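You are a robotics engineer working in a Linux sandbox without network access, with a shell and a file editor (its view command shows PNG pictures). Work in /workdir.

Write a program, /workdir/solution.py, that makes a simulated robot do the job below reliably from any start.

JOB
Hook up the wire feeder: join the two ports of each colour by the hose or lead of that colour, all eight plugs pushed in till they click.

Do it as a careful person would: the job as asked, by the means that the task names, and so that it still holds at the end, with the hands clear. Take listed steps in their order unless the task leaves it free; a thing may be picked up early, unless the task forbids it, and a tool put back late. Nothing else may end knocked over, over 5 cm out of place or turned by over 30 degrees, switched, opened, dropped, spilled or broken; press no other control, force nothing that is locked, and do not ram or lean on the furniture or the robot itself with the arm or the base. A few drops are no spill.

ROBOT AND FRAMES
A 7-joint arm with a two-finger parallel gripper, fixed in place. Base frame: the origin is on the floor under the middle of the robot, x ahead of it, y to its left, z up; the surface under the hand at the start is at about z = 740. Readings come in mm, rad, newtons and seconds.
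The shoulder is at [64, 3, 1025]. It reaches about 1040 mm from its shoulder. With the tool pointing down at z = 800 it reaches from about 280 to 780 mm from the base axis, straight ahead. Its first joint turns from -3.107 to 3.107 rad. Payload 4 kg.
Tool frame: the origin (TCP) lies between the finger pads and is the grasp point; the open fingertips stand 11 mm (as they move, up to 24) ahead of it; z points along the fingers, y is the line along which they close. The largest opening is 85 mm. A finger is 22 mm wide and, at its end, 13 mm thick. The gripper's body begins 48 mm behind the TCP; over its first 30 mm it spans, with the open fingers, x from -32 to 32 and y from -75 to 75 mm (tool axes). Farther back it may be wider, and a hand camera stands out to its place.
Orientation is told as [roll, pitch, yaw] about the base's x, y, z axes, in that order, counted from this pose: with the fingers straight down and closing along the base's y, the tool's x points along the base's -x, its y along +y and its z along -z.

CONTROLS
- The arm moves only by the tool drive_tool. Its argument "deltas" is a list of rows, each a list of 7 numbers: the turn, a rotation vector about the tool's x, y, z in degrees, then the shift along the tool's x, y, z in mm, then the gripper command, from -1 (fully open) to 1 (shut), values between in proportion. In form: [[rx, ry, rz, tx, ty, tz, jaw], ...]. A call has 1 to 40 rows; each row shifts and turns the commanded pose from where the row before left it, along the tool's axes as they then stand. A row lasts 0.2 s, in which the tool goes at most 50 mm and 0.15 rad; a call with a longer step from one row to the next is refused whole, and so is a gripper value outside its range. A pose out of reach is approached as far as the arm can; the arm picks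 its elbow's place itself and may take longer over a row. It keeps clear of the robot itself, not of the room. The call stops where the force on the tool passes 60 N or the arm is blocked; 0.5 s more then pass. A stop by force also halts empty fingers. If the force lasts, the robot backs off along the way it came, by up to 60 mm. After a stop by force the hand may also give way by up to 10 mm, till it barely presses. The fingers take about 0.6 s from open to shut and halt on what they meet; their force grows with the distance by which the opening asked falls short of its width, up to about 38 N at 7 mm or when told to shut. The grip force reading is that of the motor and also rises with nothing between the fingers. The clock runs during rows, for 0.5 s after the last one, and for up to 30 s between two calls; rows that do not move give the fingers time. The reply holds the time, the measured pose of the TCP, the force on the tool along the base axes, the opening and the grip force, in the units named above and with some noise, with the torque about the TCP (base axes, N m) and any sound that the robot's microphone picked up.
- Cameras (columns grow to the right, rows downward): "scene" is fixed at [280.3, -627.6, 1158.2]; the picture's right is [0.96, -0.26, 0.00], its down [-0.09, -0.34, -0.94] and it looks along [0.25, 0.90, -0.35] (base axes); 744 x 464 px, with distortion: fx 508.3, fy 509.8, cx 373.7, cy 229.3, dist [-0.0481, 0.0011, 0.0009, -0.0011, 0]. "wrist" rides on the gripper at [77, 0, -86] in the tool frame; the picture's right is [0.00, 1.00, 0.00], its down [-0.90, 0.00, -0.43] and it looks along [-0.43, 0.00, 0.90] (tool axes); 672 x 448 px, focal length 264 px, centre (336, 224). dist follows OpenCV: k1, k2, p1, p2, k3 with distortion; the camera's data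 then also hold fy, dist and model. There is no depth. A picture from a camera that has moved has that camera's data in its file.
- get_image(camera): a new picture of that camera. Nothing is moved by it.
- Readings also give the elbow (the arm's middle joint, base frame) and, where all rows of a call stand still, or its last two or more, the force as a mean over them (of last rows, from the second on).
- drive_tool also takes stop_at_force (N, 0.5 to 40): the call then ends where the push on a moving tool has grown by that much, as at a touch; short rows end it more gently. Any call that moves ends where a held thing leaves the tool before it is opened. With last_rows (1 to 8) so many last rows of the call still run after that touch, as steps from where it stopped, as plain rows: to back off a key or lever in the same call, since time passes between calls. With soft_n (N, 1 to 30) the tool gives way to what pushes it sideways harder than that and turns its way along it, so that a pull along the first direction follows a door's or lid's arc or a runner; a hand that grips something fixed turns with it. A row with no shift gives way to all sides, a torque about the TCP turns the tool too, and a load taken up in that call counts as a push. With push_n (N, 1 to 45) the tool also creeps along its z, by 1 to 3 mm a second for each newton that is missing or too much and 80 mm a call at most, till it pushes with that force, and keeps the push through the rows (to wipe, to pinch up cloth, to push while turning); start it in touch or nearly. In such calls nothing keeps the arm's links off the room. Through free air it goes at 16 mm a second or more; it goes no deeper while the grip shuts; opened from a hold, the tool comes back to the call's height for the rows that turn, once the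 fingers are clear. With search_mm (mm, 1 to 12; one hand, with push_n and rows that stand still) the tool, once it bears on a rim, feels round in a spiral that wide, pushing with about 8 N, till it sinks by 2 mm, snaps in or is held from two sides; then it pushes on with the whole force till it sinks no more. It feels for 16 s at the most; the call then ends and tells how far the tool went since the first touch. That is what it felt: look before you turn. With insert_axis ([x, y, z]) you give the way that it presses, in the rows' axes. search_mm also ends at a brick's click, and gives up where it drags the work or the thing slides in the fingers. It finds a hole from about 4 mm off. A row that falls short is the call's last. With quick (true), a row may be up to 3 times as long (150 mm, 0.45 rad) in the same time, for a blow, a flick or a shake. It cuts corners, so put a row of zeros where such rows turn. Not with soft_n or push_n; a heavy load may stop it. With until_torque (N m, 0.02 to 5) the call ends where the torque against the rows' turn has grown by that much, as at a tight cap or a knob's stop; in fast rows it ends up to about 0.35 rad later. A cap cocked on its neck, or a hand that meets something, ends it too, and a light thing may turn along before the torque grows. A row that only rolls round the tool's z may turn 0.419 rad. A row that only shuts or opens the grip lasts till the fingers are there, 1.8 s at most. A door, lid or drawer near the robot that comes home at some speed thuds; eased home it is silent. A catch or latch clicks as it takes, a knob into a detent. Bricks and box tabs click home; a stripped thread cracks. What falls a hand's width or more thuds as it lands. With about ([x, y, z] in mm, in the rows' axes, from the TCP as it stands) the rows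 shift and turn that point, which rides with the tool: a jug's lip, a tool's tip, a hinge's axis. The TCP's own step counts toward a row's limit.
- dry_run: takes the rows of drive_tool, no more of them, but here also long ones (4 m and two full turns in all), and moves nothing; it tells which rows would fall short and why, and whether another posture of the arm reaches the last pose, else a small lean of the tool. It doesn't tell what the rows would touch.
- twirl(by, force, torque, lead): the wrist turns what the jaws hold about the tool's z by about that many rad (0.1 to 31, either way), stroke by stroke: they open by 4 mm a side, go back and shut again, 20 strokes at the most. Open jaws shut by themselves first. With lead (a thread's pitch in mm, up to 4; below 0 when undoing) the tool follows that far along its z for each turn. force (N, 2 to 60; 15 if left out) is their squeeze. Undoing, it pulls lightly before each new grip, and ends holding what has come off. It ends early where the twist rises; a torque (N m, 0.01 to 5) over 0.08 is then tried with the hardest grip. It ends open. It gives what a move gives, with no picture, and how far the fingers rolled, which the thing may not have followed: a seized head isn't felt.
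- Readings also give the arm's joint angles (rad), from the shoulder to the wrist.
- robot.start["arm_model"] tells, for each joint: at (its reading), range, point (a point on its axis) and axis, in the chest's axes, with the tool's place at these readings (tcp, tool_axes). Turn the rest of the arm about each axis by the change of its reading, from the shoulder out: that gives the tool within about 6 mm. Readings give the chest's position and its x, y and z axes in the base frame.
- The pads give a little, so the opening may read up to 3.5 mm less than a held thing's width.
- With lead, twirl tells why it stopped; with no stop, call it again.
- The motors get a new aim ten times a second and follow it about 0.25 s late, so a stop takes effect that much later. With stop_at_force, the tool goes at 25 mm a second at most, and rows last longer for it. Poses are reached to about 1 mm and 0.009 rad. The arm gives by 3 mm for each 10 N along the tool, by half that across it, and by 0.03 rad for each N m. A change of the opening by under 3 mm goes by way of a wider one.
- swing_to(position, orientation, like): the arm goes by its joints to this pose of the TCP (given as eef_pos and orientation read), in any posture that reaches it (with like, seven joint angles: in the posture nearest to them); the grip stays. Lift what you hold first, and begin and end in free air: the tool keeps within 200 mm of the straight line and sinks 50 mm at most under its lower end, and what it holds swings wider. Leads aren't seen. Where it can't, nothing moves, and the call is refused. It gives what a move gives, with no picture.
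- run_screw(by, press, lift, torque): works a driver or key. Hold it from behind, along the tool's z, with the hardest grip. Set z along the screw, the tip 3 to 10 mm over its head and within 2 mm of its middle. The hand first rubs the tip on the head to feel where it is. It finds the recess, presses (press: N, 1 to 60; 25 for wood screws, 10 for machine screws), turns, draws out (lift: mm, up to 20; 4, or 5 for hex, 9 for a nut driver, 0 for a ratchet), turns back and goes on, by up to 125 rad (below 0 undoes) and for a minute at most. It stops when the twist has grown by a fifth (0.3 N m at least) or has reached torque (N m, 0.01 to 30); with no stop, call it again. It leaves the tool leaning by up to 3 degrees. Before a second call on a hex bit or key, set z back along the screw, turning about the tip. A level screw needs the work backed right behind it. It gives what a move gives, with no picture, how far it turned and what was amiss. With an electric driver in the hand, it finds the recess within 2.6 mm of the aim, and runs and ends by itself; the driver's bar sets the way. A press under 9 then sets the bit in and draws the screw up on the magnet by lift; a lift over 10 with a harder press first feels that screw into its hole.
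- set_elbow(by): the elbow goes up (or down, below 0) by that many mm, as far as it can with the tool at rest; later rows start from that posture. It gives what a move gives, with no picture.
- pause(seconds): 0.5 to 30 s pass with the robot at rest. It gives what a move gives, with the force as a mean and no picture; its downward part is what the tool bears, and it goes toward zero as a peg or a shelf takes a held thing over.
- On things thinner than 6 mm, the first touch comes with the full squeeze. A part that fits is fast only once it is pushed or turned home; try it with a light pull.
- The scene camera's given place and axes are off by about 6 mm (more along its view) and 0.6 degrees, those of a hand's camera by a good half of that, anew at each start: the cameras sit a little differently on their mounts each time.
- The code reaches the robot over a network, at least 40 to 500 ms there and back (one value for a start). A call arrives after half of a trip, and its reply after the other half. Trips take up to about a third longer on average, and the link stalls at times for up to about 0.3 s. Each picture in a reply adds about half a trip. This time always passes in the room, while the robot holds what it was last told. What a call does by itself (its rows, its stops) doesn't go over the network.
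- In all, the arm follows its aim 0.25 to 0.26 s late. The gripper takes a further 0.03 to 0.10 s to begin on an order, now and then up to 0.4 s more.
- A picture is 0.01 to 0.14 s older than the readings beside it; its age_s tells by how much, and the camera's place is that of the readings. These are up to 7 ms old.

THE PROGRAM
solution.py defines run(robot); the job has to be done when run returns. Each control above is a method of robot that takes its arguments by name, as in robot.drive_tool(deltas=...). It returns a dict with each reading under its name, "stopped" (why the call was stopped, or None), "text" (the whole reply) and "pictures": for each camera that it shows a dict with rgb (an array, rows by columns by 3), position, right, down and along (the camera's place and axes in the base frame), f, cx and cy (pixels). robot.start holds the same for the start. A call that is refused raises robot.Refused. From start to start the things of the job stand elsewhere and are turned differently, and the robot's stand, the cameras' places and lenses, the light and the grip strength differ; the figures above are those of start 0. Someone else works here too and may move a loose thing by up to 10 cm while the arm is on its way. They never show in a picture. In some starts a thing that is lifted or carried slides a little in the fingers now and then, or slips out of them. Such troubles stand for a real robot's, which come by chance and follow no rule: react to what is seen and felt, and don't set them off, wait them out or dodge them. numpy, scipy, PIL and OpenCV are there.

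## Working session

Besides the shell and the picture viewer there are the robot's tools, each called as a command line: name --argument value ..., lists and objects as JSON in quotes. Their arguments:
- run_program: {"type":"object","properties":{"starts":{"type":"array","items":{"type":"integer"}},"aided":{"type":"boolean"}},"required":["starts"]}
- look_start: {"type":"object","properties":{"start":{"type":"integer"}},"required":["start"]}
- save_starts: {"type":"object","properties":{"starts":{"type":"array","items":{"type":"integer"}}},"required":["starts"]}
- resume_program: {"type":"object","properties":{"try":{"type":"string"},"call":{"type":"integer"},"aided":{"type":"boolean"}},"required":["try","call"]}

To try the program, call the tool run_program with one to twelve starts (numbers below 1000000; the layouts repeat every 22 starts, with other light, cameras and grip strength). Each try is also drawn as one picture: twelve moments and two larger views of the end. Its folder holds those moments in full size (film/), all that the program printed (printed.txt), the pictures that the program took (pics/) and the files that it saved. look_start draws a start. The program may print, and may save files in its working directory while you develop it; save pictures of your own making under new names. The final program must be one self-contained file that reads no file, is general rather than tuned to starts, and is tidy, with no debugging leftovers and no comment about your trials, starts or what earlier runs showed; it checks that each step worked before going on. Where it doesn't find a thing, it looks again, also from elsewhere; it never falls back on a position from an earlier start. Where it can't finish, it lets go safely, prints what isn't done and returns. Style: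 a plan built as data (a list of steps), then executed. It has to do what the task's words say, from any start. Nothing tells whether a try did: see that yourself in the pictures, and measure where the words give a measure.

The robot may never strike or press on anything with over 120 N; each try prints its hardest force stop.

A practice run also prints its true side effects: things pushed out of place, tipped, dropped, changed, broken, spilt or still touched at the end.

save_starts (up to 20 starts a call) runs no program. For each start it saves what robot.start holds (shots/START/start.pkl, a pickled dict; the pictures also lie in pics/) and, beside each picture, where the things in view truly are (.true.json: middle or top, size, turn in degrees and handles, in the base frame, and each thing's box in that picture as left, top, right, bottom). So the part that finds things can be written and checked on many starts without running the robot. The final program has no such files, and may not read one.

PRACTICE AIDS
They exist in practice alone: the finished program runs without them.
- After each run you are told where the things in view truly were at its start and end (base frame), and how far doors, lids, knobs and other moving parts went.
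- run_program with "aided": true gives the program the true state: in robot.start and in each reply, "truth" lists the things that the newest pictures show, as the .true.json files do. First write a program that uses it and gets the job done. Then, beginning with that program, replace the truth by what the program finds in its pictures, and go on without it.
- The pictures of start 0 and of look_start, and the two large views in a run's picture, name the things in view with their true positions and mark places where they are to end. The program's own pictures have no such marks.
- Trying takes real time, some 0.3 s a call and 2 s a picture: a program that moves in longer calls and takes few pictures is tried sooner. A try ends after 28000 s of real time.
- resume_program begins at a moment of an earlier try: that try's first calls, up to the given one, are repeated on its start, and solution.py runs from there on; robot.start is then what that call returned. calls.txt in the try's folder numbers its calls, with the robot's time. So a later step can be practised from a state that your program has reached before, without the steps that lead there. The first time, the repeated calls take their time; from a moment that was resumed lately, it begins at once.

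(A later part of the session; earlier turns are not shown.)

```bash
cd /workdir && cat src/60_job.py src/70_plan.py
```

```text
# ----------------------------------------------------------------------------------- the job

# Where the hand camera stands to look: s, d, height over the bench, yaw from the panel's, tilt.
PORT_VIEWS = ((-170, 190, 190, 0, 27), (-60, 170, 160, -35, 27), (-230, 150, 140, 35, 30), (-20, 120, 190, 0, 5),
              (-30, 160, 160, 35, 27), (200, 160, 160, -35, 27), (170, 130, 140, 0, 22))
BENCH_VIEWS = tuple((s, 200, 320, 0, -8) for s in (-340, -150, 40, 230))
OUTER_VIEWS = ((420, 170, 300, 20, -8), (130, 270, 300, 0, -15), (-250, 270, 300, 0, -15), (-520, 170, 300, -20, -8))
SEAT_VIEWS = tuple((s, 165, 200, 0, 17) for s in (-195, -60, 60, 195))
CAMERA_AT = np.array([77.0, 0.0, -86.0])

CARRY_HEIGHT = 65.0
LOOSE_OPENING = 2 * BARREL_RADIUS + 4
# Where a plug lies in the tool's axes when it is gripped well, and the most that it may lie back and down.
GOOD_GRIP = np.array([-1.0, 0.0, 17.0])
MOST_BACK = 5.0
MOST_DOWN = 21.3
SNAG = 8.0
MOVES_PER_TRY = 6


class Job:
    """The steps of the job, and what the robot knows so far."""

    def __init__(self, robot):
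        self.robot, self.arm = robot, Arm(robot)
        self.mount = np.zeros(7)
        self.panel = self.planner = self.held = self.order = None
        self.views, self.tried = [], []
        self.searches = 0

    # Looking and getting about.

    def look(self):
        return View(self.robot.get_image(camera="wrist")["pictures"]["wrist"], self.mount, self.arm.opening)

    def look_from(self, s, d, height, yaw, tilt):
        """Looks with the camera at that place before the panel, or as near to it as the arm reaches."""
        pose = Pose(self.panel.place(s, d, self.panel.bench_z + height), self.panel.yaw + yaw, tilt)
        pose = pose.shifted(-pose.axes @ CAMERA_AT)
        while not self.arm.reaches(pose) and distance(pose.at, HOME[0].at) > 50:
            pose = pose.shifted(10 * unit(HOME[0].at - pose.at))
        self.travel(pose)
        return self.look()

    def look_along(self, stations):
        """Looks from a row of stations, beginning at its nearer end."""
        self.rise()
        self.arm.width = WIDE_OPEN
        return [self.look_from(*station) for station in sorted(stations, reverse=bool(self.panel.s(self.arm.at) > 0))]

    def travel(self, goal):
        """Takes the empty hand to a pose, over the leads and clear of the machines."""
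        panel, arm = self.panel, self.arm
        start = arm.pose
        lowest = min(start.at[2], goal.at[2])
        if lowest > panel.bench_z + 70 and all(panel.clearance(start.towards(goal, share), arm.width) > 12
                                               for share in np.linspace(0, 1, 12)):
            return arm.go(goal)
        way = []
        for pose in (start, goal):
            over = pose._replace(at=at_height(pose.at, max(pose.at[2], panel.bench_z + 130)))
            out = over.shifted(-max(0.0, 120 - panel.d(over.at)) * panel.inward)
            while not arm.reaches(out._replace(yaw=arm.wound(out.at, out.yaw))) and distance(out.at, HOME[0].at) > 250:
                out = out.shifted(10 * unit((HOME[0].at - out.at) * [1, 1, 0]))
            way.append((over if arm.reaches(over) else out, out))
        return arm.go(way[0][0], way[0][1], way[1][1], way[1][0], goal)

    def rise(self):
        """Lifts the hand straight out of what is on the bench, and away from the panel."""
        arm, panel = self.arm, self.panel
        if arm.at[2] < panel.bench_z + 125 or panel.d(arm.at) < 80:
            up = arm.pose._replace(at=at_height(arm.at, max(arm.at[2], panel.bench_z + 100)))
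            out = up.shifted(35 * UP - max(0.0, 100 - panel.d(up.at)) * panel.inward)
            arm.move(up, step=25)
            arm.move(out)

    def survey(self):
        """Charts the bench anew, unless nothing has been touched since the last time."""
        if self.planner is None:
            if not self.arm.turned_over:
                self.rise()
                self.arm.move(self.arm.pose._replace(at=HOME[0].at))
                self.turn_wrist_over()
            self.views = []
            self.chart_from(BENCH_VIEWS)
        return self.planner

    def chart_from(self, stations):
        self.views += self.look_along(stations)
        self.note_empty_ports(self.views)
        self.planner = Planner(self.arm, Chart(self.panel, self.views), self.tried)

    def note_empty_ports(self, views):
        for port in self.panel.ports:
            if port.taken and not shows_plug(views, self.panel, port):
                print("A %s plug has come out of its port." % port.colour)
                port.taken, self.planner = False, None

    # Gripping and carrying.

    def come_down(self, grip):
        """Lowers the fingers to a grip till they touch. Gives how far above the bench they stopped."""
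        arm, pose = self.arm, grip.pose
        self.planner = None
        arm.go(pose.shifted(32 * UP), step=25)
        arm.settle(pose.shifted(32 * UP))
        if arm.move(pose.shifted(9 * UP), step=5, guard=4):
            arm.move(pose.shifted(-6 * UP), step=1.5, guard=2.5)
        return arm.at[2] - pose.at[2]

    def close(self, width=0.0):
        """Closes the fingers, with room under them for their swing."""
        arm = self.arm
        swing = fingertip(width) - fingertip(arm.width)
        if swing > 1.0:
            arm.go(arm.pose.shifted(-swing * arm.axes[:, 2]))
        arm.grip(width)

    def deepen(self):
        """Lowers the fingers to the bench while they lie loosely about a plug."""
        self.close(LOOSE_OPENING)
        self.arm.move(self.arm.pose.shifted(-14 * UP), step=1.5, guard=2.5)

    def measure(self, plug):
        """Looks at a loose plug from one side and then from above. Gives it, and a grip on it."""
        arm, planner, lying = self.arm, self.planner, self.planner.chart.z
        grip = planner.plug_grip(plug)[0]
        sides = [grip.pose.shifted(HOVER + 40 * UP + side * 70 * heading(plug.yaw + 90)) for side in (-1, 1)]
        arm.width = grip.width
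        self.travel(max(sides, key=lambda pose: (self.panel.clearance(pose, grip.width) > 10,
                                                 -distance(pose.at, arm.shoulder))))
        views = [self.look()]
        plug, share = fit_plug(views, plug, np.array([8.0, 8.0, 1.0, 12.0, 4.0]))
        if share > 0.4:
            grip = planner.plug_grip(plug)[0] or grip
            arm.width = grip.width
            arm.go(grip.pose.shifted(HOVER))
            guess, start = plug._replace(at=at_height(plug.at, lying), pitch=0.0), [0, 0, plug.at[2] - lying, 0, 0]
            plug, share = fit_plug(views + [self.look()], guess, np.array([8.0, 8.0, 4.0, 12.0, 8.0]), start)
        if plug.at[2] < lying + 1.5 and abs(plug.pitch) < 3.5:
            plug = plug._replace(at=at_height(plug.at, lying), pitch=0.0)
        grip = planner.plug_grip(plug)[0]
        if share < 0.6 or not grip or not planner.winds_true(plug):
            raise Trouble("the %s plug does not lie as it was charted" % plug.colour)
        arm.width = grip.width
        return plug, grip

    def hold(self, plug):
        """Shuts the fingers on a plug, which they push to their middle."""
        arm = self.arm
        self.close()
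        offset, across = (plug.at - arm.at) @ arm.axes, heading(arm.yaw + 90) @ arm.axes
        self.held = Plug(plug.colour, offset - across * offset[1] / across[1], 0.0, plug.pitch - arm.tilt)
        if abs(arm.opening - 2 * BARREL_RADIUS) > 2.0:
            raise Trouble("the fingers do not hold the %s plug by its barrel" % plug.colour)

    def take(self, plug):
        """Grips a loose plug. If another hose keeps the fingers from going deep, it is set down and gripped anew."""
        arm, planner = self.arm, self.planner
        plug, grip = self.measure(plug)
        if self.come_down(grip) > 9 + plug.at[2] - planner.chart.z:
            raise Trouble("something is under the fingers beside the %s plug" % plug.colour)
        if grip.pose.roll:
            self.deepen()
        self.hold(plug)
        if self.held.at[2] > MOST_DOWN:
            by = planner.bare_place(plug.colour, grip)
            if by is None:
                raise Trouble("there is no room to set down the %s plug" % plug.colour)
            there = arm.pose.shifted(by)._replace(roll=0.0)
            self.carry(arm.pose.shifted(12 * UP), there.shifted(12 * UP),
                       there.shifted((planner.chart.z - self.in_hand().at[2]) * UP))
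            plug = self.in_hand()._replace(pitch=0.0)
            self.deepen()
            self.hold(plug)

    def in_hand(self):
        """The held plug in the base frame. It is kept in the tool's axes, with its pitch less the tool's tilt."""
        arm, held = self.arm, self.held
        return Plug(held.colour, arm.at + arm.axes @ held.at, arm.yaw, held.pitch + arm.tilt)

    def check_grip(self):
        """Looks at how the plug sits in the fingers now, for it may have slid."""
        arm, view, guess = self.arm, self.look(), self.in_hand()
        spread = np.array([4.0, 0.5, 1.5, 1.5, 12.0])
        fits = [fit_plug([view], guess, spread)]
        if fits[0][1] < 0.8:
            fits += [fit_plug([view], guess, spread, [x, 0, 0, 0, pitch]) for x in (-5, 5) for pitch in (-20, 0, 20)]
        plug, share = max(fits, key=lambda fit: fit[1])
        if share < 0.55 or abs(arm.opening - 2 * BARREL_RADIUS) > 2.0:
            raise Trouble("the %s plug does not sit well in the fingers" % guess.colour)
        self.held = Plug(plug.colour, (plug.at - arm.at) @ arm.axes * [1, 0, 1], 0.0, plug.pitch - arm.tilt)

    def holding(self, at, yaw):
        """The pose that has the held plug at a place, as level as the hand may lean."""
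        pose = Pose(at, yaw, float(np.clip(-self.held.pitch, 2.0, 36.0)))
        return pose.shifted(-pose.axes @ self.held.at)

    def carry(self, *way):
        self.arm.go(*way, step=5.0, turn=3.0, guard=SNAG)

    def let_go(self):
        """Sets down whatever the fingers hold, opens them and lifts them clear."""
        arm, panel = self.arm, self.panel
        self.held = self.planner = None
        if panel is None:
            return
        if arm.width == 0.0 and arm.opening > 2.5:
            if arm.at[2] > panel.bench_z + 45 and panel.d(arm.at) < 90:
                arm.move(arm.pose.shifted((panel.d(arm.at) - 90) * panel.inward), step=5, guard=SNAG)
            arm.move(arm.pose._replace(at=at_height(arm.at, panel.bench_z + 20)), step=4, guard=3)
            arm.grip(PLUG_OPENING)
        self.rise()

    # The moves.

    def short(self):
        """How far the held plug is from being seated."""
        return self.panel.d(self.in_hand().at) - SEATED_D

    def ease(self):
        """Gives way to the force on the hand, by as much as the arm is sprung."""
        for _ in range(3):
            if np.linalg.norm(self.arm.force) > 5:
                self.arm.move(self.arm.pose.shifted(0.2 * self.arm.force))

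    def grip_in_port(self, plug):
        """Grips a plug that stands in its port, far enough back that the fingers stay off the panel."""
        pose = Pose(plug.at, self.panel.yaw, TILTS[0])
        self.carry(pose.shifted(-pose.axes @ GOOD_GRIP))
        self.hold(plug)

    def press(self):
        """Pushes the held plug on till it bottoms in its port. Tells whether it clicked."""
        self.arm.move(self.arm.pose.shifted((self.short() + 16) * self.panel.inward), step=1.5, guard=24)
        clicked = self.arm.clicked
        self.ease()
        return clicked

    def push_home(self, port):
        """Pushes the held plug into a port. Tells whether it has latched; if not, it is drawn back."""
        arm, panel, inward = self.arm, self.panel, self.panel.inward
        seat = self.holding(seated_plug(panel, port).at, panel.yaw)
        if abs(self.held.pitch + seat.tilt) > 6:
            raise Trouble("the %s plug is askew in the fingers" % port.colour)
        if self.short() > 18:
            self.carry(seat.shifted(-23 * inward))
            arm.settle(seat.shifted(-23 * inward))
        arm.move(seat.shifted(7 * inward), step=2.0, guard=6)
        if not arm.clicked and self.short() > 9:
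            arm.note(self.robot.drive_tool(deltas=arm.still(3), push_n=20, search_mm=4,
                                           insert_axis=(inward @ arm.axes).tolist()))
        clicked = arm.clicked
        if self.short() < 9:
            if self.held.at[0] > MOST_BACK:
                self.ease()
                plug = seated_plug(panel, port, self.short())
                arm.grip(LOOSE_OPENING)
                self.grip_in_port(plug)
            clicked = self.press() or clicked
        if self.short() < 2.5 and (clicked or not arm.move(arm.pose.shifted(-8 * inward), step=0.8, guard=9)):
            return True
        self.ease()
        arm.move(arm.pose.shifted((self.short() - 32) * inward), step=4, guard=15)
        return False

    def release(self):
        self.held = None
        self.arm.grip(PLUG_OPENING)
        self.rise()

    def plug_in(self, plug, port):
        """Takes a plug to a port. It is turned late, so that the other end of its lead is not swung far out."""
        arm, panel = self.arm, self.panel
        self.take(plug)
        here, height = self.in_hand().at, panel.bench_z + CARRY_HEIGHT
        over = panel.place(panel.s(port.at), 75, height)
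        self.carry(arm.pose.shifted(12 * UP),
                   self.holding(panel.place(panel.s(here), max(panel.d(here), 75), height), arm.yaw),
                   self.holding(over - 10 * panel.inward, panel.yaw + np.clip(arm.yaw - panel.yaw, -65, 65)),
                   self.holding(over + 10 * panel.inward, panel.yaw),
                   self.holding(port.at - 55 * panel.inward, panel.yaw))
        for _ in range(3):
            self.check_grip()
            if self.push_home(port):
                port.taken = True
                return self.release()
        raise Trouble("the %s plug does not go in" % port.colour)

    def reseat(self, port, proud):
        """Pushes home a plug that stands proud of its port."""
        plug = seated_plug(self.panel, port, proud)
        self.planner, self.arm.width = None, PLUG_OPENING
        pose = Pose(plug.at, self.panel.yaw, TILTS[0])
        self.travel(pose.shifted(HOVER - pose.axes @ GOOD_GRIP))
        self.grip_in_port(plug)
        self.press()
        self.release()

    def shift(self, colour, spot, grip, there):
        """Takes a hose between the fingers, carries it to another place and lays it down."""
        arm, panel = self.arm, self.panel
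        lift = (35.0 if self.planner.chart.plugs[colour] else 95.0) * UP
        arm.width = grip.width
        self.travel(grip.pose.shifted(HOVER))
        spots = Chart(panel, [self.look()]).spots(colour)
        near = min(spots, key=lambda other: distance(other.at, spot.at), default=None)
        if near is None or distance(near.at, spot.at) > 25:
            raise Trouble("the %s hose does not lie as it was charted" % colour)
        across = heading(grip.pose.yaw + 90)
        self.come_down(grip._replace(pose=grip.pose.shifted((near.at - spot.at) @ across * across)))
        self.close()
        if not 2.5 < arm.opening < 10:
            raise Trouble("the fingers do not hold the %s hose" % colour)
        seated = panel.ports_of(colour, [True])
        slack = 0.2 * lift[2] * unit((seated[0].at - arm.at) * [1, 1, 0]) if seated else 0.0
        self.carry(arm.pose.shifted(lift + slack), there.shifted(lift), there.shifted(12 * UP))
        self.let_go()

    def rake(self, at, grip):
        """Puts the shut fingers behind a lead and draws it out from the panel."""
        arm, panel = self.arm, self.panel
        arm.width = grip.width
        self.travel(grip.pose.shifted(HOVER - 15 * panel.inward))
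        if self.come_down(grip) > 5:
            raise Trouble("the fingers have no room behind the lead")
        start = arm.pose.shifted(1.2 * UP)
        self.carry(start, start.shifted(-max(50.0, 95 - panel.d(at)) * panel.inward))
        arm.go(arm.pose.shifted(12 * panel.inward + 10 * UP))
        self.rise()

    def make(self, move):
        """Makes a move, and notes where it was tried or, if it has laid a lead down, where to."""
        self.tried.append((move.action, move.at))
        getattr(self, move.action)(*move.arguments)
        if move.goal is not None:
            self.tried[-1] = ("lay", move.goal)

    # The steps.

    def turn_wrist_over(self):
        self.arm.swing(*STRAIGHT_WRIST)
        self.arm.swing(*HOME)

    def find_ports(self):
        """Finds the row of ports from afar, then measures it and the camera's mount from near by."""
        views, panel, aside = [], None, 25.0 * self.searches * (-1) ** self.searches
        self.mount, self.searches = np.zeros(7), self.searches + 1
        for azimuth in (25, -15, 65, -55, 105):
            self.arm.go(Pose(at_height(460 * heading(azimuth), BENCH_Z + 270), azimuth - 5.0, 20.0))
            views.append(self.look())
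            panel = row_of(views)
            if panel and len(panel.ports) >= 6:
                break
        if not panel:
            raise Trouble("the ports are not in sight")
        self.panel, mount = panel, self.mount
        views += [self.look_from(s + aside, *rest) for s, *rest in PORT_VIEWS]
        for reaches in ((9.0, 5.0), (7.0, 4.0, 2.5)):
            panel, mount, misfit = calibrate(views, row_of(views) or panel, mount, reaches)
        if sorted(port.colour for port in panel.ports) != sorted(2 * COLOURS) or misfit > 0.6:
            raise Trouble("two ports of each colour are not clear in the pictures")
        self.panel, self.mount = panel, mount

    def rank_leads(self):
        """Leads with ports between those of another come first; otherwise those that lie nearer to the panel."""
        def rank(colour):
            first, last = (self.panel.ports.index(port) for port in self.panel.ports_of(colour))
            return last - first, self.survey().depth_of(colour)

        self.order = sorted(COLOURS, key=rank)

    def clear_of_panel(self, colour):
        """Draws a lead out from the panel if it has to be, while no plugs stand in the way."""
        for _ in range(MOVES_PER_TRY):
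            planner = self.survey()
            plugs = planner.chart.plugs[colour]
            if not plugs or any(planner.plug_grips(plug) for plug in plugs):
                return
            move = planner.next_move(colour)
            if not move:
                return
            self.make(move)

    def connect(self, colour):
        """Sees to it that both plugs of a lead are in their ports."""
        for _ in range(MOVES_PER_TRY):
            if not self.panel.ports_of(colour, [False]):
                return
            move = self.survey().next_move(colour)
            if not move:
                self.chart_from(OUTER_VIEWS)
                move = self.planner.next_move(colour)
            if not move:
                raise Trouble("there is no place to take hold of the %s lead" % colour)
            self.make(move)
        if self.panel.ports_of(colour, [False]):
            raise Trouble("the %s lead does not come to lie where its plug can be gripped" % colour)

    def inspect(self):
        """Looks whether each plug is still fully in, and pushes home those that stand proud."""
        panel, views = self.panel, self.look_along(SEAT_VIEWS)
        self.note_empty_ports(views)
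        proud = {port: stands_proud(views, panel, port) for port in panel.ports if port.taken}
        for port in proud:
            if proud[port] > 1.0:
                self.reseat(port, proud[port])
        if max(proud.values(), default=0.0) > 2.0:
            raise Trouble("a plug stood proud of its port")

    def park(self):
        self.rise()
        self.travel(HOME[0])


# ---------------------------------------------------------------------------------- the plan

Step = namedtuple("Step", "action arguments tries", defaults=((), 4))
ROUNDS = 3

OPENING = [Step(Job.turn_wrist_over), Step(Job.find_ports), Step(Job.rank_leads)]
CLOSING = [Step(Job.park)]


def plan(order):
    return ([Step(Job.clear_of_panel, (colour,), 2) for colour in order]
            + [Step(Job.connect, (colour,), 6) for colour in order]
            + [Step(Job.inspect)])


def execute(job, steps):
    """Does the steps in their order, each with a few tries. Gives the actions that did not work out."""
    failed = []
    for step in steps:
        for _ in range(step.tries):
            try:
                step.action(job, *step.arguments)
                break
            except (Trouble, job.robot.Refused) as trouble:
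                print("%s: %s" % (step.action.__name__, trouble))
                job.let_go()
        else:
            failed.append(step.action)
    return failed


def left_to_do(job, failed):
    left = ["a %s port has no plug" % port.colour for port in job.panel.ports if not port.taken]
    return left + ["not all plugs were seen to be fully in"] * (Job.inspect in failed)


def run(robot):
    job = Job(robot)
    if any(execute(job, [step]) for step in OPENING):
        print("Not done: the ports and leads were not found, and no lead is hooked up.")
        return
    for _ in range(ROUNDS):
        left = left_to_do(job, execute(job, plan(job.order)))
        if not left:
            break
    execute(job, CLOSING)
    print("Not done: %s." % "; ".join(left) if left else "All eight plugs are in.")
```

```bash
cd /workdir && cat dev/harness.py dev/rec.py dev/ed.py dev/ov.sh dev/s.sh dev/t5.py
```

```text
# development harness
_run, _print = run, print
def _sd(job, at): 
    P=job.panel; return (round(float(P.s(at))),round(float(P.d(at))),round(float(at[2]),1))
def _truth(T):
    return [Plug(t['name'].split()[0],np.array(t['centre'],float),t['yaw']+90,t['tilt']-90).changed(np.array([-5.5,0,0,0,0])) for t in T or [] if 'plug' in t['name']]
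def _err(p,T):
    T=[t for t in _truth(T) if t.colour==p.colour]
    if not T: return None
    t=min(T,key=lambda t:distance(t.at,p.at)); return np.r_[(p.at-t.at)@t.axes,wrap(p.yaw-t.yaw),p.pitch-t.pitch]
def run(robot):
    global print, fit_plug, stands_proud
    np.set_printoptions(precision=1,suppress=True,linewidth=200)
    rec=Rec(robot); jobs=[]; fits=[]
    def print(*a):
        rec.say('>>',*a)
        if str(a[0]).startswith(('All','Not')): _print(f"[{rec.n}]",*a)
    init=Job.__init__
    def __init__(s,r):
        init(s,r); jobs.append(s)
        if 'RESUME' in globals(): RESUME(s)
    Job.__init__=__init__
    def wrapm(name,before=None,after=None):
        f=getattr(Job,name)
        def g(s,*a):
            if before: rec.say(name,before(s,*a))
            r=f(s,*a)
            if after: 
                t=after(s,r,*a)
                if t: rec.say(name,'->',t)
            return r
        g.__name__=name; setattr(Job,name,g)
    seen=set()
    def sv(s,r,*a):
        r=s.planner.chart
        if id(r) in seen: return
        seen.add(id(r)); rec.keep.append(r)
        rec.chartlog=getattr(rec,'chartlog',[])+[(len(rec.pics),[p.taken for p in s.panel.ports],len(s.views))]
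        return ' '.join(c[0]+str([_sd(s,p.at)[:2]+(round(wrap(p.yaw-s.panel.yaw)),) for p in r.plugs[c]]) for c in COLOURS if r.plugs[c] or s.panel.ports_of(c,[False]))
    wrapm('chart_from',after=sv)
    wrapm('plug_in',lambda s,p,port:(p.colour,_sd(s,p.at),'->',_sd(s,port.at)))
    wrapm('measure',after=lambda s,r,p:(_sd(s,r[0].at),round(r[0].pitch),'tilt',r[1].pose.tilt,'w',r[1].width,'roll',r[1].pose.roll,'perch',s.planner.plug_grip(r[0])[1]))
    wrapm('hold',after=lambda s,r,p:(s.held.at,round(s.held.pitch,1)))
    wrapm('check_grip',after=lambda s,r:(s.held.at,round(s.held.pitch,1)))
    wrapm('push_home',after=lambda s,r,p:(r,_sd(s,s.in_hand().at)))
    wrapm('press',after=lambda s,r:(r,round(s.short(),1)))
    wrapm('reseat',lambda s,p,x:(p.colour,round(x,1)))
    wrapm('grip_in_port',lambda s,p:(_sd(s,p.at)))
    wrapm('come_down',after=lambda s,r,p:f'{r:.1f}')
    wrapm('shift',lambda s,c,spot,g,t:(c,_sd(s,g.pose.at),round(g.pose.yaw-s.panel.yaw),g.width,'->',_sd(s,t.at),round(t.yaw-s.panel.yaw)))
    wrapm('rake',lambda s,at,p:(_sd(s,at),_sd(s,p.pose.at)))
    _sp=stands_proud
    def stands_proud(v,P,p):
        r=_sp(v,P,p); rec.say('proud',p.colour,round(r,1)); return r
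    _fit=fit_plug
    def fit_plug(views,guess,spread,start=None):
        r=_fit(views,guess,spread,start); rec.say('fit',len(views),_sd(jobs[0],r[0].at),round(r[0].pitch,1),round(r[1],2),'err',_err(r[0],rec.truth))
        fits.append((len(rec.pics),len(views),tuple(guess),spread,start)); return r
    try: _run(rec)
    except Exception as e:
        import traceback; rec.say(traceback.format_exc().replace('~','').replace('^','')); _print('EXC',repr(e))
    finally:
        j=jobs[0]; P=j.panel
        rec.save(mount=j.mount,yaw=P and P.yaw,ports=P and [(p.colour,p.at) for p in P.ports],fits=fits,charts=getattr(rec,'chartlog',[]))
import pickle, builtins
class Rec:
    """Development wrapper: records pictures and calls."""
    def __init__(s, robot):
        s.r=robot; s.start=robot.start; s.Refused=robot.Refused; s.pics=[]; s.keep=[]; s.chartlog=[]; s.f=open('log.txt','w'); s.n=0; s.last=robot.start; s.truth=robot.start.get('truth')
    def say(s,*a): builtins.print(f"[{s.n} {s.last['time_s']:.0f}s]",*a,file=s.f,flush=True)
    def __getattr__(s,name):
        def call(**k):
            s.n+=1
            r=getattr(s.r,name)(**k)
            if 'eef_pos' in r:
                s.last=r
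                more0=('heard: %s | '%r['heard'] if r.get('heard') else ''); extra=' '.join(f"{a}={b}" for a,b in k.items() if a not in('deltas','insert_axis','like','position','orientation'))
                more=more0+' | '.join(l for l in r['text'].split('\n') if l.startswith(('the tool went','stopped')))
                builtins.print(f"   {s.n} {r['time_s']:.1f} {name[:5]} {len(k.get('deltas',[]))} {extra} p{r['eef_pos']} o{np.round(np.degrees(r['orientation']),1).tolist()} F{r['force']} w{r['opening']} q6={r['joint angles'][5]} q7={r['joint angles'][6]} {more[:150]}",file=s.f,flush=True)
            if name=='get_image':
                p=dict(r['pictures'][k['camera']]); p['jpg']=cv2.imencode('.png',p.pop('rgb'))[1]
                s.pics.append(dict(n=s.n,cam=k['camera'],pic=p,truth=r.get('truth'),reading={a:s.last[a] for a in('eef_pos','orientation','opening')})); s.truth=r.get('truth')
                builtins.print(f"   {s.n} picture {len(s.pics)-1} {k['camera']}",file=s.f,flush=True)
            return r
        return call
    def save(s,**more):
        pickle.dump(dict(pics=s.pics,**more),open('log.pkl','wb'))
def sub(f,a,b):
    f='/workdir/'+f; s=open(f).read(); assert s.count(a)==1,(f,a,s.count(a)); open(f,'w').write(s.replace(a,b))
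H,A,V,P,G,C,N,J,L=['src/'+n+'.py' for n in '00_head 10_arm 20_view 30_panel 40_plug 50_chart 55_planner 60_job 70_plan'.split()]
#!/bin/bash
for d in runs/$1_start*; do f=$d/log.txt; echo "${d#runs/} in=$(grep -c '] plug_in' $f) shift=$(grep -c '] shift' $f) rake=$(grep -c '] rake' $f) snap=$(grep -c 'snap' $f) regrip=$(grep -c '] grip_in_port' $f) reseat=$(grep -c '] reseat' $f) thud=$(grep -c thud $f) proud=$(grep '] proud' $f | tail -8 | awk '{printf "%s ",$5}')"; grep '>>' $f | grep -v 'All eight' | cut -c1-110 | sed 's/^/      /' | head -${2:-8}; done
#!/bin/bash
# short story of a try
grep '^\[' runs/$1/log.txt | grep -v -e ' fit ' -e come_down -e 'take ->' -e check_grip -e 'push_home -> (True' -e '] press' -e '] proud' -e ' is in$' -e 'lead: shift' -e 'lead: rake' | sed 's/chart_from -> //; s/, /,/g; s/\.[0-9]*)/)/g' | cut -c1-190 | head -${2:-60} | tail -n +${3:-1}
# offline: planner on logged charts
exec(open('dev/lib.py').read())
import time
class R: start=pickle.load(open('shots/0/start.pkl','rb'))
arm=Arm(R)
def charts(d):
    L=load(d); P=Panel(L['yaw'],[Port(c,a) for c,a in L['ports']])
    def get(i):
        n,tk,k=L['charts'][i]
        for p,t in zip(P.ports,tk): p.taken=t
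        return P,[View(p['pic'],L['mount'],p['reading']['opening']) for p in L['pics'][n-k:n]]
    return L,get
def sd(P,at): return (round(float(P.s(at))),round(float(P.d(at))))
def show(P,m):
    if not m: return None
    x=''
    if m.action=='shift': c,sp,g,t=m.arguments; x=(round(g.pose.yaw-P.yaw),g.pose.tilt,g.width,sd(P,t.at),round(t.yaw-P.yaw))
    if m.action=='plug_in': g,pe=pl.plug_grip(m.arguments[0]); x=(g.pose.tilt,g.width,g.pose.roll,pe,pe and pl.bare_place(m.arguments[0].colour,g))
    return round(m.cost),m.action,sd(P,m.at),x
if __name__=='__main__':
  for a in sys.argv[1:]:
    d,i=a.split(':'); L,get=charts('runs/'+d); P,V=get(int(i)); pl=Planner(arm,Chart(P,V),[])
    print(a,[int(shows_plug(V,P,p)) for p in P.ports],[int(p.taken) for p in P.ports])
    for c in COLOURS:
        if P.ports_of(c,[False]): t=time.time(); m=pl.next_move(c); print('  ',c,show(P,m),round(time.time()-t,1))
```

```bash
cd /workdir && dev/s.sh 022_start13 70; echo; dev/s.sh 022_start12 70
```

```text
[28 68s] r[(415,83,96),(103,49,-78)] g[(-351,87,-90),(-41,84,90)] b[(460,150,90),(87,145,-84)] y[(-441,90,-72),(-82,197,108)]
[28 68s] plug_in ('red',(103,49,749),'->',(88,0,780))
[32 77s] measure -> ((102,50,749),0,'tilt',12.0,'w',58.0,'roll',8.0,'perch',False)
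[42 94s] hold -> (array([-1.3, 0. ,19.5]),np.float64(-12))
[45 106s] >> connect: the red plug does not sit well in the fingers
[58 129s] r[(337,160,66),(56,118,-54)] g[(-352,87,-90),(-41,84,90)] b[(460,146,84)] y[(-441,89,-72),(-83,198,108)]
[58 129s] plug_in ('red',(56,118,749),'->',(88,0,780))
[62 137s] measure -> ((57,120,754),-16,'tilt',22.0,'w',26.0,'roll',0.0,'perch',False)
[68 149s] hold -> (array([ 1.4, 0. ,12.7]),np.float64(-37))
[85 187s] r[(313,166,84)] g[(-352,87,-90),(-41,82,90)] b[(462,147,84),(89,150,-90)] y[(-83,198,108),(-441,90,-72)]
[85 187s] plug_in ('red',(313,166,749),'->',(166,0,780))
[89 197s] measure -> ((311,167,749),0,'tilt',12.0,'w',28.0,'roll',0.0,'perch',True)
[93 205s] hold -> (array([ 1.2, 0. ,22.1]),np.float64(-12))
[97 214s] hold -> (array([ 0.7, 0. ,17.9]),np.float64(-11))
[116 260s] g[(-352,87,-90),(-40,83,90)] b[(463,151,84),(88,148,90)] y[(-441,89,-72),(-83,197,108)]
[116 260s] plug_in ('green',(-40,83,749),'->',(-86,0,780))
[120 269s] measure -> ((-39,82,749),0,'tilt',12.0,'w',28.0,'roll',0.0,'perch',False)
[127 282s] hold -> (array([ 0.2, 0. ,16.9]),np.float64(-12))
[144 322s] g[(-308,142,-78)] b[(463,150,84),(88,148,90)] y[(-81,198,108),(-439,91,-72)]
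[144 322s] plug_in ('green',(-308,142,749),'->',(-159,0,780))
[148 331s] measure -> ((-309,141,749),0,'tilt',12.0,'w',28.0,'roll',0.0,'perch',True)
[155 343s] hold -> (array([-1. , 0. ,21.8]),np.float64(-11))
[159 351s] hold -> (array([-1.7, 0. ,17.5]),np.float64(-12))
[178 398s] b[(461,149,84),(87,148,-90)] y[(-82,198,108),(-439,91,-66)]
[178 398s] plug_in ('yellow',(-82,198,749),'->',(-28,0,780))
[182 407s] measure -> ((-81,198,749),0,'tilt',12.0,'w',28.0,'roll',0.0,'perch',False)
[188 419s] hold -> (array([ 1.3, 0. ,16.5]),np.float64(-12))
[208 466s] b[(462,150,84),(87,148,90)] y[(-282,198,-96)]
[208 466s] plug_in ('yellow',(-282,198,749),'->',(-239,0,780))
[212 475s] measure -> ((-284,199,749),0,'tilt',12.0,'w',28.0,'roll',0.0,'perch',False)
[219 488s] hold -> (array([-0.3, 0. ,17. ]),np.float64(-12))
[241 538s] b[(461,149,84),(88,148,90)]
[241 538s] plug_in ('blue',(88,148,749),'->',(30,0,780))
[245 547s] measure -> ((86,149,749),-7,'tilt',12.0,'w',28.0,'roll',0.0,'perch',True)
[250 557s] hold -> (array([ 1.1, 0. ,21.2]),np.float64(-18))
[263 604s] push_home -> (False,(36,50,784))
[273 623s] push_home -> (False,(35,48,779))
[282 640s] push_home -> (False,(35,51,777))
[282 640s] >> connect: the blue plug does not go in
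[295 662s] b[(390,128,102),(77,156,162)]
[295 662s] plug_in ('blue',(390,128,749),'->',(226,0,780))
[297 670s] >> connect: the blue plug does not lie as it was charted
[307 687s] b[(530,134,84),(224,262,144)]
[307 687s] plug_in ('blue',(224,262,749),'->',(30,0,780))
[309 695s] >> connect: the blue plug does not lie as it was charted
[319 714s] b[(576,124,78),(290,288,132)]
[319 714s] shift ('blue',(267,255,766),180,22.0,'->',(273,197,766),153)
[340 762s] b[(280,200,174),(600,96,90)]
[340 762s] shift ('blue',(286,157,765),233,22.0,'->',(301,195,765),164)
[363 819s] b[(299,215,174),(602,35,84)]
[363 819s] shift ('blue',(302,173,766),209,22.0,'->',(323,199,766),140)
[384 871s] b[(332,236,162),(599,-4,72)]
[384 871s] plug_in ('blue',(332,236,749),'->',(30,0,780))
[388 882s] measure -> ((331,234,749),0,'tilt',12.0,'w',28.0,'roll',0.0,'perch',False)
[395 895s] hold -> (array([ 1.6, 0. ,16.6]),np.float64(-12))
[407 945s] push_home -> (False,(33,52,782))
[415 964s] push_home -> (False,(31,51,781))
[423 983s] push_home -> (False,(33,52,781))
[423 983s] >> connect: the blue plug does not go in
[436 1006s] b[(376,-4,66),(78,57,24)]
[436 1006s] plug_in ('blue',(376,-4,749),'->',(226,0,780))
[438 1014s] >> connect: the blue plug does not lie as it was charted
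[448 1030s] b[(518,61,84),(219,26,42)]
[448 1030s] plug_in ('blue',(219,26,749),'->',(30,0,780))
[450 1036s] >> connect: the blue plug does not lie as it was charted
[460 1051s] reseat ('red',np.float64(1))
[461 1058s] grip_in_port (88,22,780)
[463 1062s] hold -> (array([ 0.5, 0. ,19.2]),np.float64(-12))
[475 1082s] b[(345,18,72),(600,150,108)]
[475 1082s] plug_in ('blue',(345,18,749),'->',(30,0,780))

[28 58s] r[(-27,39,-78),(283,87,96)] g[(45,166,78),(-259,225,-102)] b[(140,29,-96)] y[(-104,113,90),(-477,83,-84)]
[28 58s] rake ((237,34,743),(237,20,766))
[46 90s] r[(281,100,96),(-26,39,-72)] g[(45,165,78),(-259,225,-102)] b[(131,13,-84)] y[(-103,113,96)]
[46 90s] shift ('blue',(284,53,765),99,22.0,'->',(153,159,765),99)
[67 136s] r[(-43,39,-72),(258,122,102)] g[(45,166,78),(-259,225,-102)] b[(32,59,-54),(370,109,78)] y[(-476,82,-84),(-104,113,90)]
[67 136s] plug_in ('red',(-43,39,748),'->',(88,0,779))
[71 144s] measure -> ((-44,39,748),0,'tilt',30.0,'w',58.0,'roll',8.0,'perch',False)
[80 158s] hold -> (array([-1.6, 0. ,24.3]),np.float64(-30))
[84 165s] hold -> (array([-3. , 0. ,22.2]),np.float64(-29))
[103 206s] r[(312,179,96)] g[(46,165,78),(-260,225,-102)] b[(16,48,-66),(356,214,114)] y[(-105,113,90)]
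[103 206s] plug_in ('red',(312,179,748),'->',(166,0,779))
[107 214s] measure -> ((311,179,748),0,'tilt',12.0,'w',28.0,'roll',0.0,'perch',True)
[113 223s] hold -> (array([ 1.4, 0. ,22.7]),np.float64(-12))
[117 231s] hold -> (array([ 1.2, 0. ,23. ]),np.float64(-12))
[125 257s] grip_in_port (166,25,779)
[127 260s] hold -> (array([-1.3, 0. ,17.4]),np.float64(-12))
[139 277s] g[(36,172,78),(-269,225,-96)] b[(328,249,120),(20,38,-48)] y[(-477,83,-84),(-104,113,90)]
[139 277s] plug_in ('green',(36,172,748),'->',(-86,0,779))
[143 284s] measure -> ((37,172,748),0,'tilt',12.0,'w',28.0,'roll',0.0,'perch',False)
[150 294s] hold -> (array([ 0.1, 0. ,17.6]),np.float64(-11))
[167 333s] g[] b[(328,250,120),(18,36,-48)] y[(-477,83,-84),(-104,113,90)]
[167 333s] shift ('green',(-135,275,765),23,22.0,'->',(-231,204,765),84)
[187 375s] g[(-276,223,-114)] b[(328,250,120),(21,36,-48)] y[(-477,82,-84),(-106,112,90)]
[187 375s] plug_in ('green',(-276,223,748),'->',(-159,0,779))
[191 383s] measure -> ((-279,223,748),0,'tilt',12.0,'w',28.0,'roll',0.0,'perch',False)
[196 392s] hold -> (array([-0.1, 0. ,17.5]),np.float64(-11))
[214 433s] b[(328,250,120),(20,36,-48)] y[(-477,82,-84),(-105,113,90)]
[214 433s] plug_in ('blue',(328,250,748),'->',(226,0,779))
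[218 442s] measure -> ((326,249,748),0,'tilt',12.0,'w',28.0,'roll',0.0,'perch',False)
[225 453s] hold -> (array([ 0.4, 0. ,17.4]),np.float64(-12))
[244 496s] b[(-47,65,-66)] y[(-104,113,90),(-477,83,-84)]
[244 496s] plug_in ('blue',(-47,65,748),'->',(30,0,779))
[248 503s] measure -> ((-48,65,748),0,'tilt',12.0,'w',28.0,'roll',0.0,'perch',False)
[253 511s] hold -> (array([ 0.3, 0. ,17.4]),np.float64(-11))
[271 547s] y[(-104,113,90)]
[271 547s] plug_in ('yellow',(-104,113,748),'->',(-28,0,779))
[275 555s] measure -> ((-104,113,748),0,'tilt',12.0,'w',28.0,'roll',0.0,'perch',False)
[279 562s] hold -> (array([-0.4, 0. ,17.5]),np.float64(-12))
[280 568s] >> connect: the arm was stopped on its way
[294 587s] y[(-408,94,-78),(-45,93,78)]
[294 587s] plug_in ('yellow',(-408,94,748),'->',(-239,0,779))
[298 595s] measure -> ((-408,94,748),0,'tilt',12.0,'w',28.0,'roll',0.0,'perch',False)
[302 602s] hold -> (array([-0. , 0. ,17.7]),np.float64(-12))
[321 643s] y[(43,139,90)]
[321 643s] plug_in ('yellow',(43,139,748),'->',(-28,0,779))
[325 650s] measure -> ((45,139,748),0,'tilt',12.0,'w',28.0,'roll',0.0,'perch',True)
[327 654s] >> connect: something is under the fingers beside the yellow plug
[337 668s] y[(41,142,90)]
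[337 668s] plug_in ('yellow',(41,142,748),'->',(-28,0,779))
[341 675s] measure -> ((43,143,748),0,'tilt',12.0,'w',28.0,'roll',0.0,'perch',True)
[348 685s] hold -> (array([ 1.3, 0. ,20.6]),np.float64(-12))
[354 705s] grip_in_port (-28,26,779)
[356 708s] hold -> (array([-0.9, 0. ,17.2]),np.float64(-12))
[368 724s] reseat ('green',np.float64(1))
[369 731s] grip_in_port (-159,23,779)
[371 736s] hold -> (array([-1.5, 0. ,16.6]),np.float64(-11))
[375 743s] reseat ('green',np.float64(2))
[376 744s] grip_in_port (-86,24,779)
[378 748s] hold -> (array([-1.5, 0. ,17.6]),np.float64(-12))
[382 756s] reseat ('blue',np.float64(1))
[383 759s] grip_in_port (30,22,779)
[385 763s] hold -> (array([-0.7, 0. ,17.5]),np.float64(-11))
[389 770s] >> inspect: a plug stood proud of its port
[400 786s] >> All eight plugs are in.
```

```bash
cd /workdir && dev/ov.sh 022 4; cat dev/charts.py dev/lib.py
```

```text
022_start1 in=8 shift=1 rake=0 snap=8 regrip=0 reseat=0 thud=0 proud=-0.3 -0.5 -0.1 -0.6 0.2 -0.0 0.1 0.3 
022_start11 in=11 shift=4 rake=0 snap=8 regrip=1 reseat=0 thud=0 proud=-0.0 0.1 0.3 -0.5 0.2 0.1 0.3 0.4 
      [43 94s] >> connect: the red plug does not sit well in the fingers
      [152 311s] >> connect: the fingers do not hold the green plug by its barrel
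      [173 349s] >> connect: the green plug is askew in the fingers
022_start12 in=10 shift=2 rake=1 snap=8 regrip=5 reseat=3 thud=0 proud=-0.0 0.0 0.5 0.1 0.8 0.1 0.6 0.1 
      [280 568s] >> connect: the arm was stopped on its way
      [327 654s] >> connect: something is under the fingers beside the yellow plug
      [389 770s] >> inspect: a plug stood proud of its port
022_start13 in=15 shift=3 rake=0 snap=7 regrip=1 reseat=1 thud=0 proud=0.4 0.2 0.5 0.4 -0.1 0.7 1.0 0.4 
      [45 106s] >> connect: the red plug does not sit well in the fingers
      [282 640s] >> connect: the blue plug does not go in
      [297 670s] >> connect: the blue plug does not lie as it was charted
      [309 695s] >> connect: the blue plug does not lie as it was charted
022_start15 in=9 shift=3 rake=0 snap=8 regrip=0 reseat=0 thud=0 proud=0.1 -0.1 0.2 -0.0 0.4 0.5 0.5 0.3 
      [131 248s] >> connect: something is under the fingers beside the green plug
022_start16 in=8 shift=1 rake=0 snap=8 regrip=0 reseat=0 thud=0 proud=-0.2 -0.1 0.2 -0.0 0.2 0.1 0.2 0.1 
022_start17 in=8 shift=4 rake=0 snap=8 regrip=0 reseat=0 thud=0 proud=-0.2 -0.2 -0.3 -0.3 0.3 -0.2 0.0 -0.3 
022_start18 in=10 shift=3 rake=0 snap=8 regrip=0 reseat=0 thud=0 proud=-0.2 -0.0 0.1 -0.6 -0.4 -0.1 -0.2 -0.3 
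      [77 170s] >> connect: the red plug does not go in
      [261 494s] >> connect: something is under the fingers beside the blue plug
022_start19 in=8 shift=3 rake=0 snap=8 regrip=0 reseat=0 thud=0 proud=-0.3 -0.2 -0.1 -0.5 -0.1 0.0 0.2 0.2 
022_start20 in=8 shift=2 rake=0 snap=8 regrip=0 reseat=0 thud=0 proud=0.5 0.4 0.4 0.2 -0.1 -0.1 0.4 0.4 
022_start21 in=9 shift=3 rake=0 snap=8 regrip=0 reseat=0 thud=0 proud=-0.4 -0.2 -0.3 -0.7 0.6 0.5 0.6 0.7 
      [43 102s] >> connect: the red plug does not sit well in the fingers
022_start5 in=8 shift=3 rake=0 snap=8 regrip=1 reseat=0 thud=0 proud=-0.1 0.6 0.4 -0.1 0.3 0.1 0.1 0.2 
# usage: charts.py run_dir i j k ... : draws the surveys
exec(open('dev/t3.py').read().split("if __name__")[0])
d=sys.argv[1]; L=load(d); P=Panel(L['yaw'],[Port(c,a) for c,a in L['ports']])
ims=[]; print([(i,L['pics'][n-1]['n']) for i,(n,*t) in enumerate(L['charts'])])
for i in map(int,sys.argv[2:]):
    n,tk,k=L['charts'][i]
    for p,t in zip(P.ports,tk): p.taken=t
    C=Chart(P,[View(p['pic'],L['mount'],p['reading']['opening']) for p in L['pics'][n-k:n]])
    im=np.ascontiguousarray(draw(C)[20:,100:-20]); cv2.putText(im,f"{i} call {L['pics'][n-1]['n']}",(5,15),0,.5,(255,255,255)); ims.append(im)
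while len(ims)%2: ims.append(0*ims[0])
if ims: Image.fromarray(np.vstack([np.hstack(ims[i:i+2]) for i in range(0,len(ims),2)])).save('v/m.png')
import glob,pickle,sys,json
for f in sorted(glob.glob('/workdir/src/*.py')): exec(compile(open(f).read(),f,'exec'))
from PIL import Image
np.set_printoptions(precision=2,suppress=True,linewidth=200)
def load(d):
    L=pickle.load(open(d+'/log.pkl','rb'))
    for p in L['pics']: p['pic']['rgb']=cv2.imdecode(p['pic'].pop('jpg'),1)
    return L
```

```bash
cd /workdir && awk '/^\[271 /{f=1} f{print} /^\[294 /{exit}' runs/022_start12/log.txt | cut -c1-220; python3 dev/charts.py runs/022_start12 9 10
```

```text
[271 547s] chart_from -> y[(-104, 113, 90)]
[271 547s] plug_in ('yellow', (-104, 113, 748.9), '->', (-28, 0, 779.9))
   272 552.6 drive 16  p[470.1, 91.5, 860.4] o[0.1, -12.0, 89.9] F[-0.2, 0.1, 0.6] w28.3 q6=-1.042 q7=0.6 
   273 picture 68 wrist
[273 553s] fit 1 (-103, 112, 747.7) -0.8 1.0 err None
   274 554.7 drive 4  p[540.7, 91.5, 820.4] o[-0.2, -11.9, 94.1] F[0.2, 0.3, 0.2] w28.3 q6=-1.105 q7=0.763 
   275 picture 69 wrist
[275 555s] fit 2 (-104, 113, 748.8) -1.5 0.98 err None
[275 555s] measure -> ((-104, 113, 748.9), 0, 'tilt', 12.0, 'w', 28.0, 'roll', 0.0, 'perch', False)
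   276 556.5 drive 2  p[539.8, 91.4, 798.0] o[0.1, -12.1, 94.5] F[-0.4, 0.4, -0.6] w28.3 q6=-1.07 q7=0.761 
   277 558.5 drive 6 stop_at_force=4 p[540.2, 91.4, 774.2] o[0.1, -12.1, 94.5] F[0.7, 0.1, -0.2] w28.3 q6=-1.03 q7=0.747 
   278 560.9 drive 11 stop_at_force=2.5 p[540.1, 91.1, 765.4] o[0.1, -12.1, 94.5] F[-0.3, 0.5, -1.0] w28.3 q6=-1.014 q7=0.744 stopped in row 8: the force on the tool changed by as much as was asked; the commanded pose no
[278 561s] come_down -> -0.1
   279 562.0 drive 1  p[540.7, 90.9, 765.9] o[0.0, -12.2, 94.5] F[-0.3, -0.4, 2.8] w17.9 q6=-1.014 q7=0.745 
[279 562s] hold -> (array([-0.4,  0. , 17.5]), np.float64(-12.2))
   280 568.2 drive 40 stop_at_force=8.0 p[560.4, 144.3, 820.4] o[-0.2, -11.6, 69.9] F[-1.4, -3.5, -1.9] w17.9 q6=-0.949 q7=0.26 stopped in row 27: the force on the tool changed by as much as was asked; the commanded pose
[280 568s] >> connect: the arm was stopped on its way
   281 570.5 drive 17 stop_at_force=3 p[558.4, 145.7, 801.0] o[-0.2, -11.8, 70.1] F[-1.0, -2.3, -0.1] w17.9 q6=-0.904 q7=0.241 stopped in row 8: the force on the tool changed by as much as was asked; the commanded pose n
   282 571.6 drive 1  p[559.3, 145.2, 799.6] o[-0.3, -11.7, 70.1] F[-0.1, -4.8, 0.1] w28.7 q6=-0.904 q7=0.241 
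   283 573.0 drive 3  p[561.1, 139.2, 833.9] o[-0.3, -11.1, 69.9] F[5.4, -10.4, -10.4] w26.6 q6=-0.979 q7=0.283 
   284 574.3 drive 3  p[560.4, 131.4, 861.1] o[-1.0, -10.7, 69.1] F[20.7, -20.3, -30.3] w23.9 q6=-1.021 q7=0.29 
   285 575.5 drive 2  p[560.3, 131.7, 862.4] o[-1.1, -11.0, 69.3] F[20.1, -20.7, -29.2] w23.9 q6=-1.018 q7=0.293 
   286 576.6 drive 2  p[568.8, 113.9, 875.8] o[-5.4, -8.8, 71.2] F[0.0, -2.1, -5.1] w25.3 q6=-1.042 q7=0.29 stopped in row 2: the force on the tool passed its limit at 65 N (the readings are from after the stop); the com
   287 580.0 drive 13  p[516.1, -139.2, 968.2] o[0.6, 8.2, -0.2] F[0.2, -0.4, -0.3] w85.4 q6=-1.501 q7=-0.18 
   288 picture 70 wrist
   289 582.4 drive 6  p[515.7, 49.7, 966.7] o[0.2, 8.2, 0.1] F[-0.8, 0.0, -0.4] w85.4 q6=-1.442 q7=-0.543 
   290 picture 71 wrist
   291 584.7 drive 6  p[517.3, 240.3, 965.2] o[0.2, 8.3, -0.1] F[-1.1, 0.1, 0.6] w85.4 q6=-1.504 q7=-0.848 
   292 picture 72 wrist
   293 587.3 drive 6  p[516.7, 427.5, 966.5] o[0.2, 8.2, 0.0] F[-0.3, 0.5, 0.2] w85.4 q6=-1.745 q7=-0.949 
   294 picture 73 wrist
[294 587s] chart_from -> y[(-408, 94, -78), (-45, 93, 78)]
[(0, 28), (1, 46), (2, 67), (3, 103), (4, 139), (5, 167), (6, 187), (7, 214), (8, 244), (9, 271), (10, 294), (11, 321), (12, 337)]
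```

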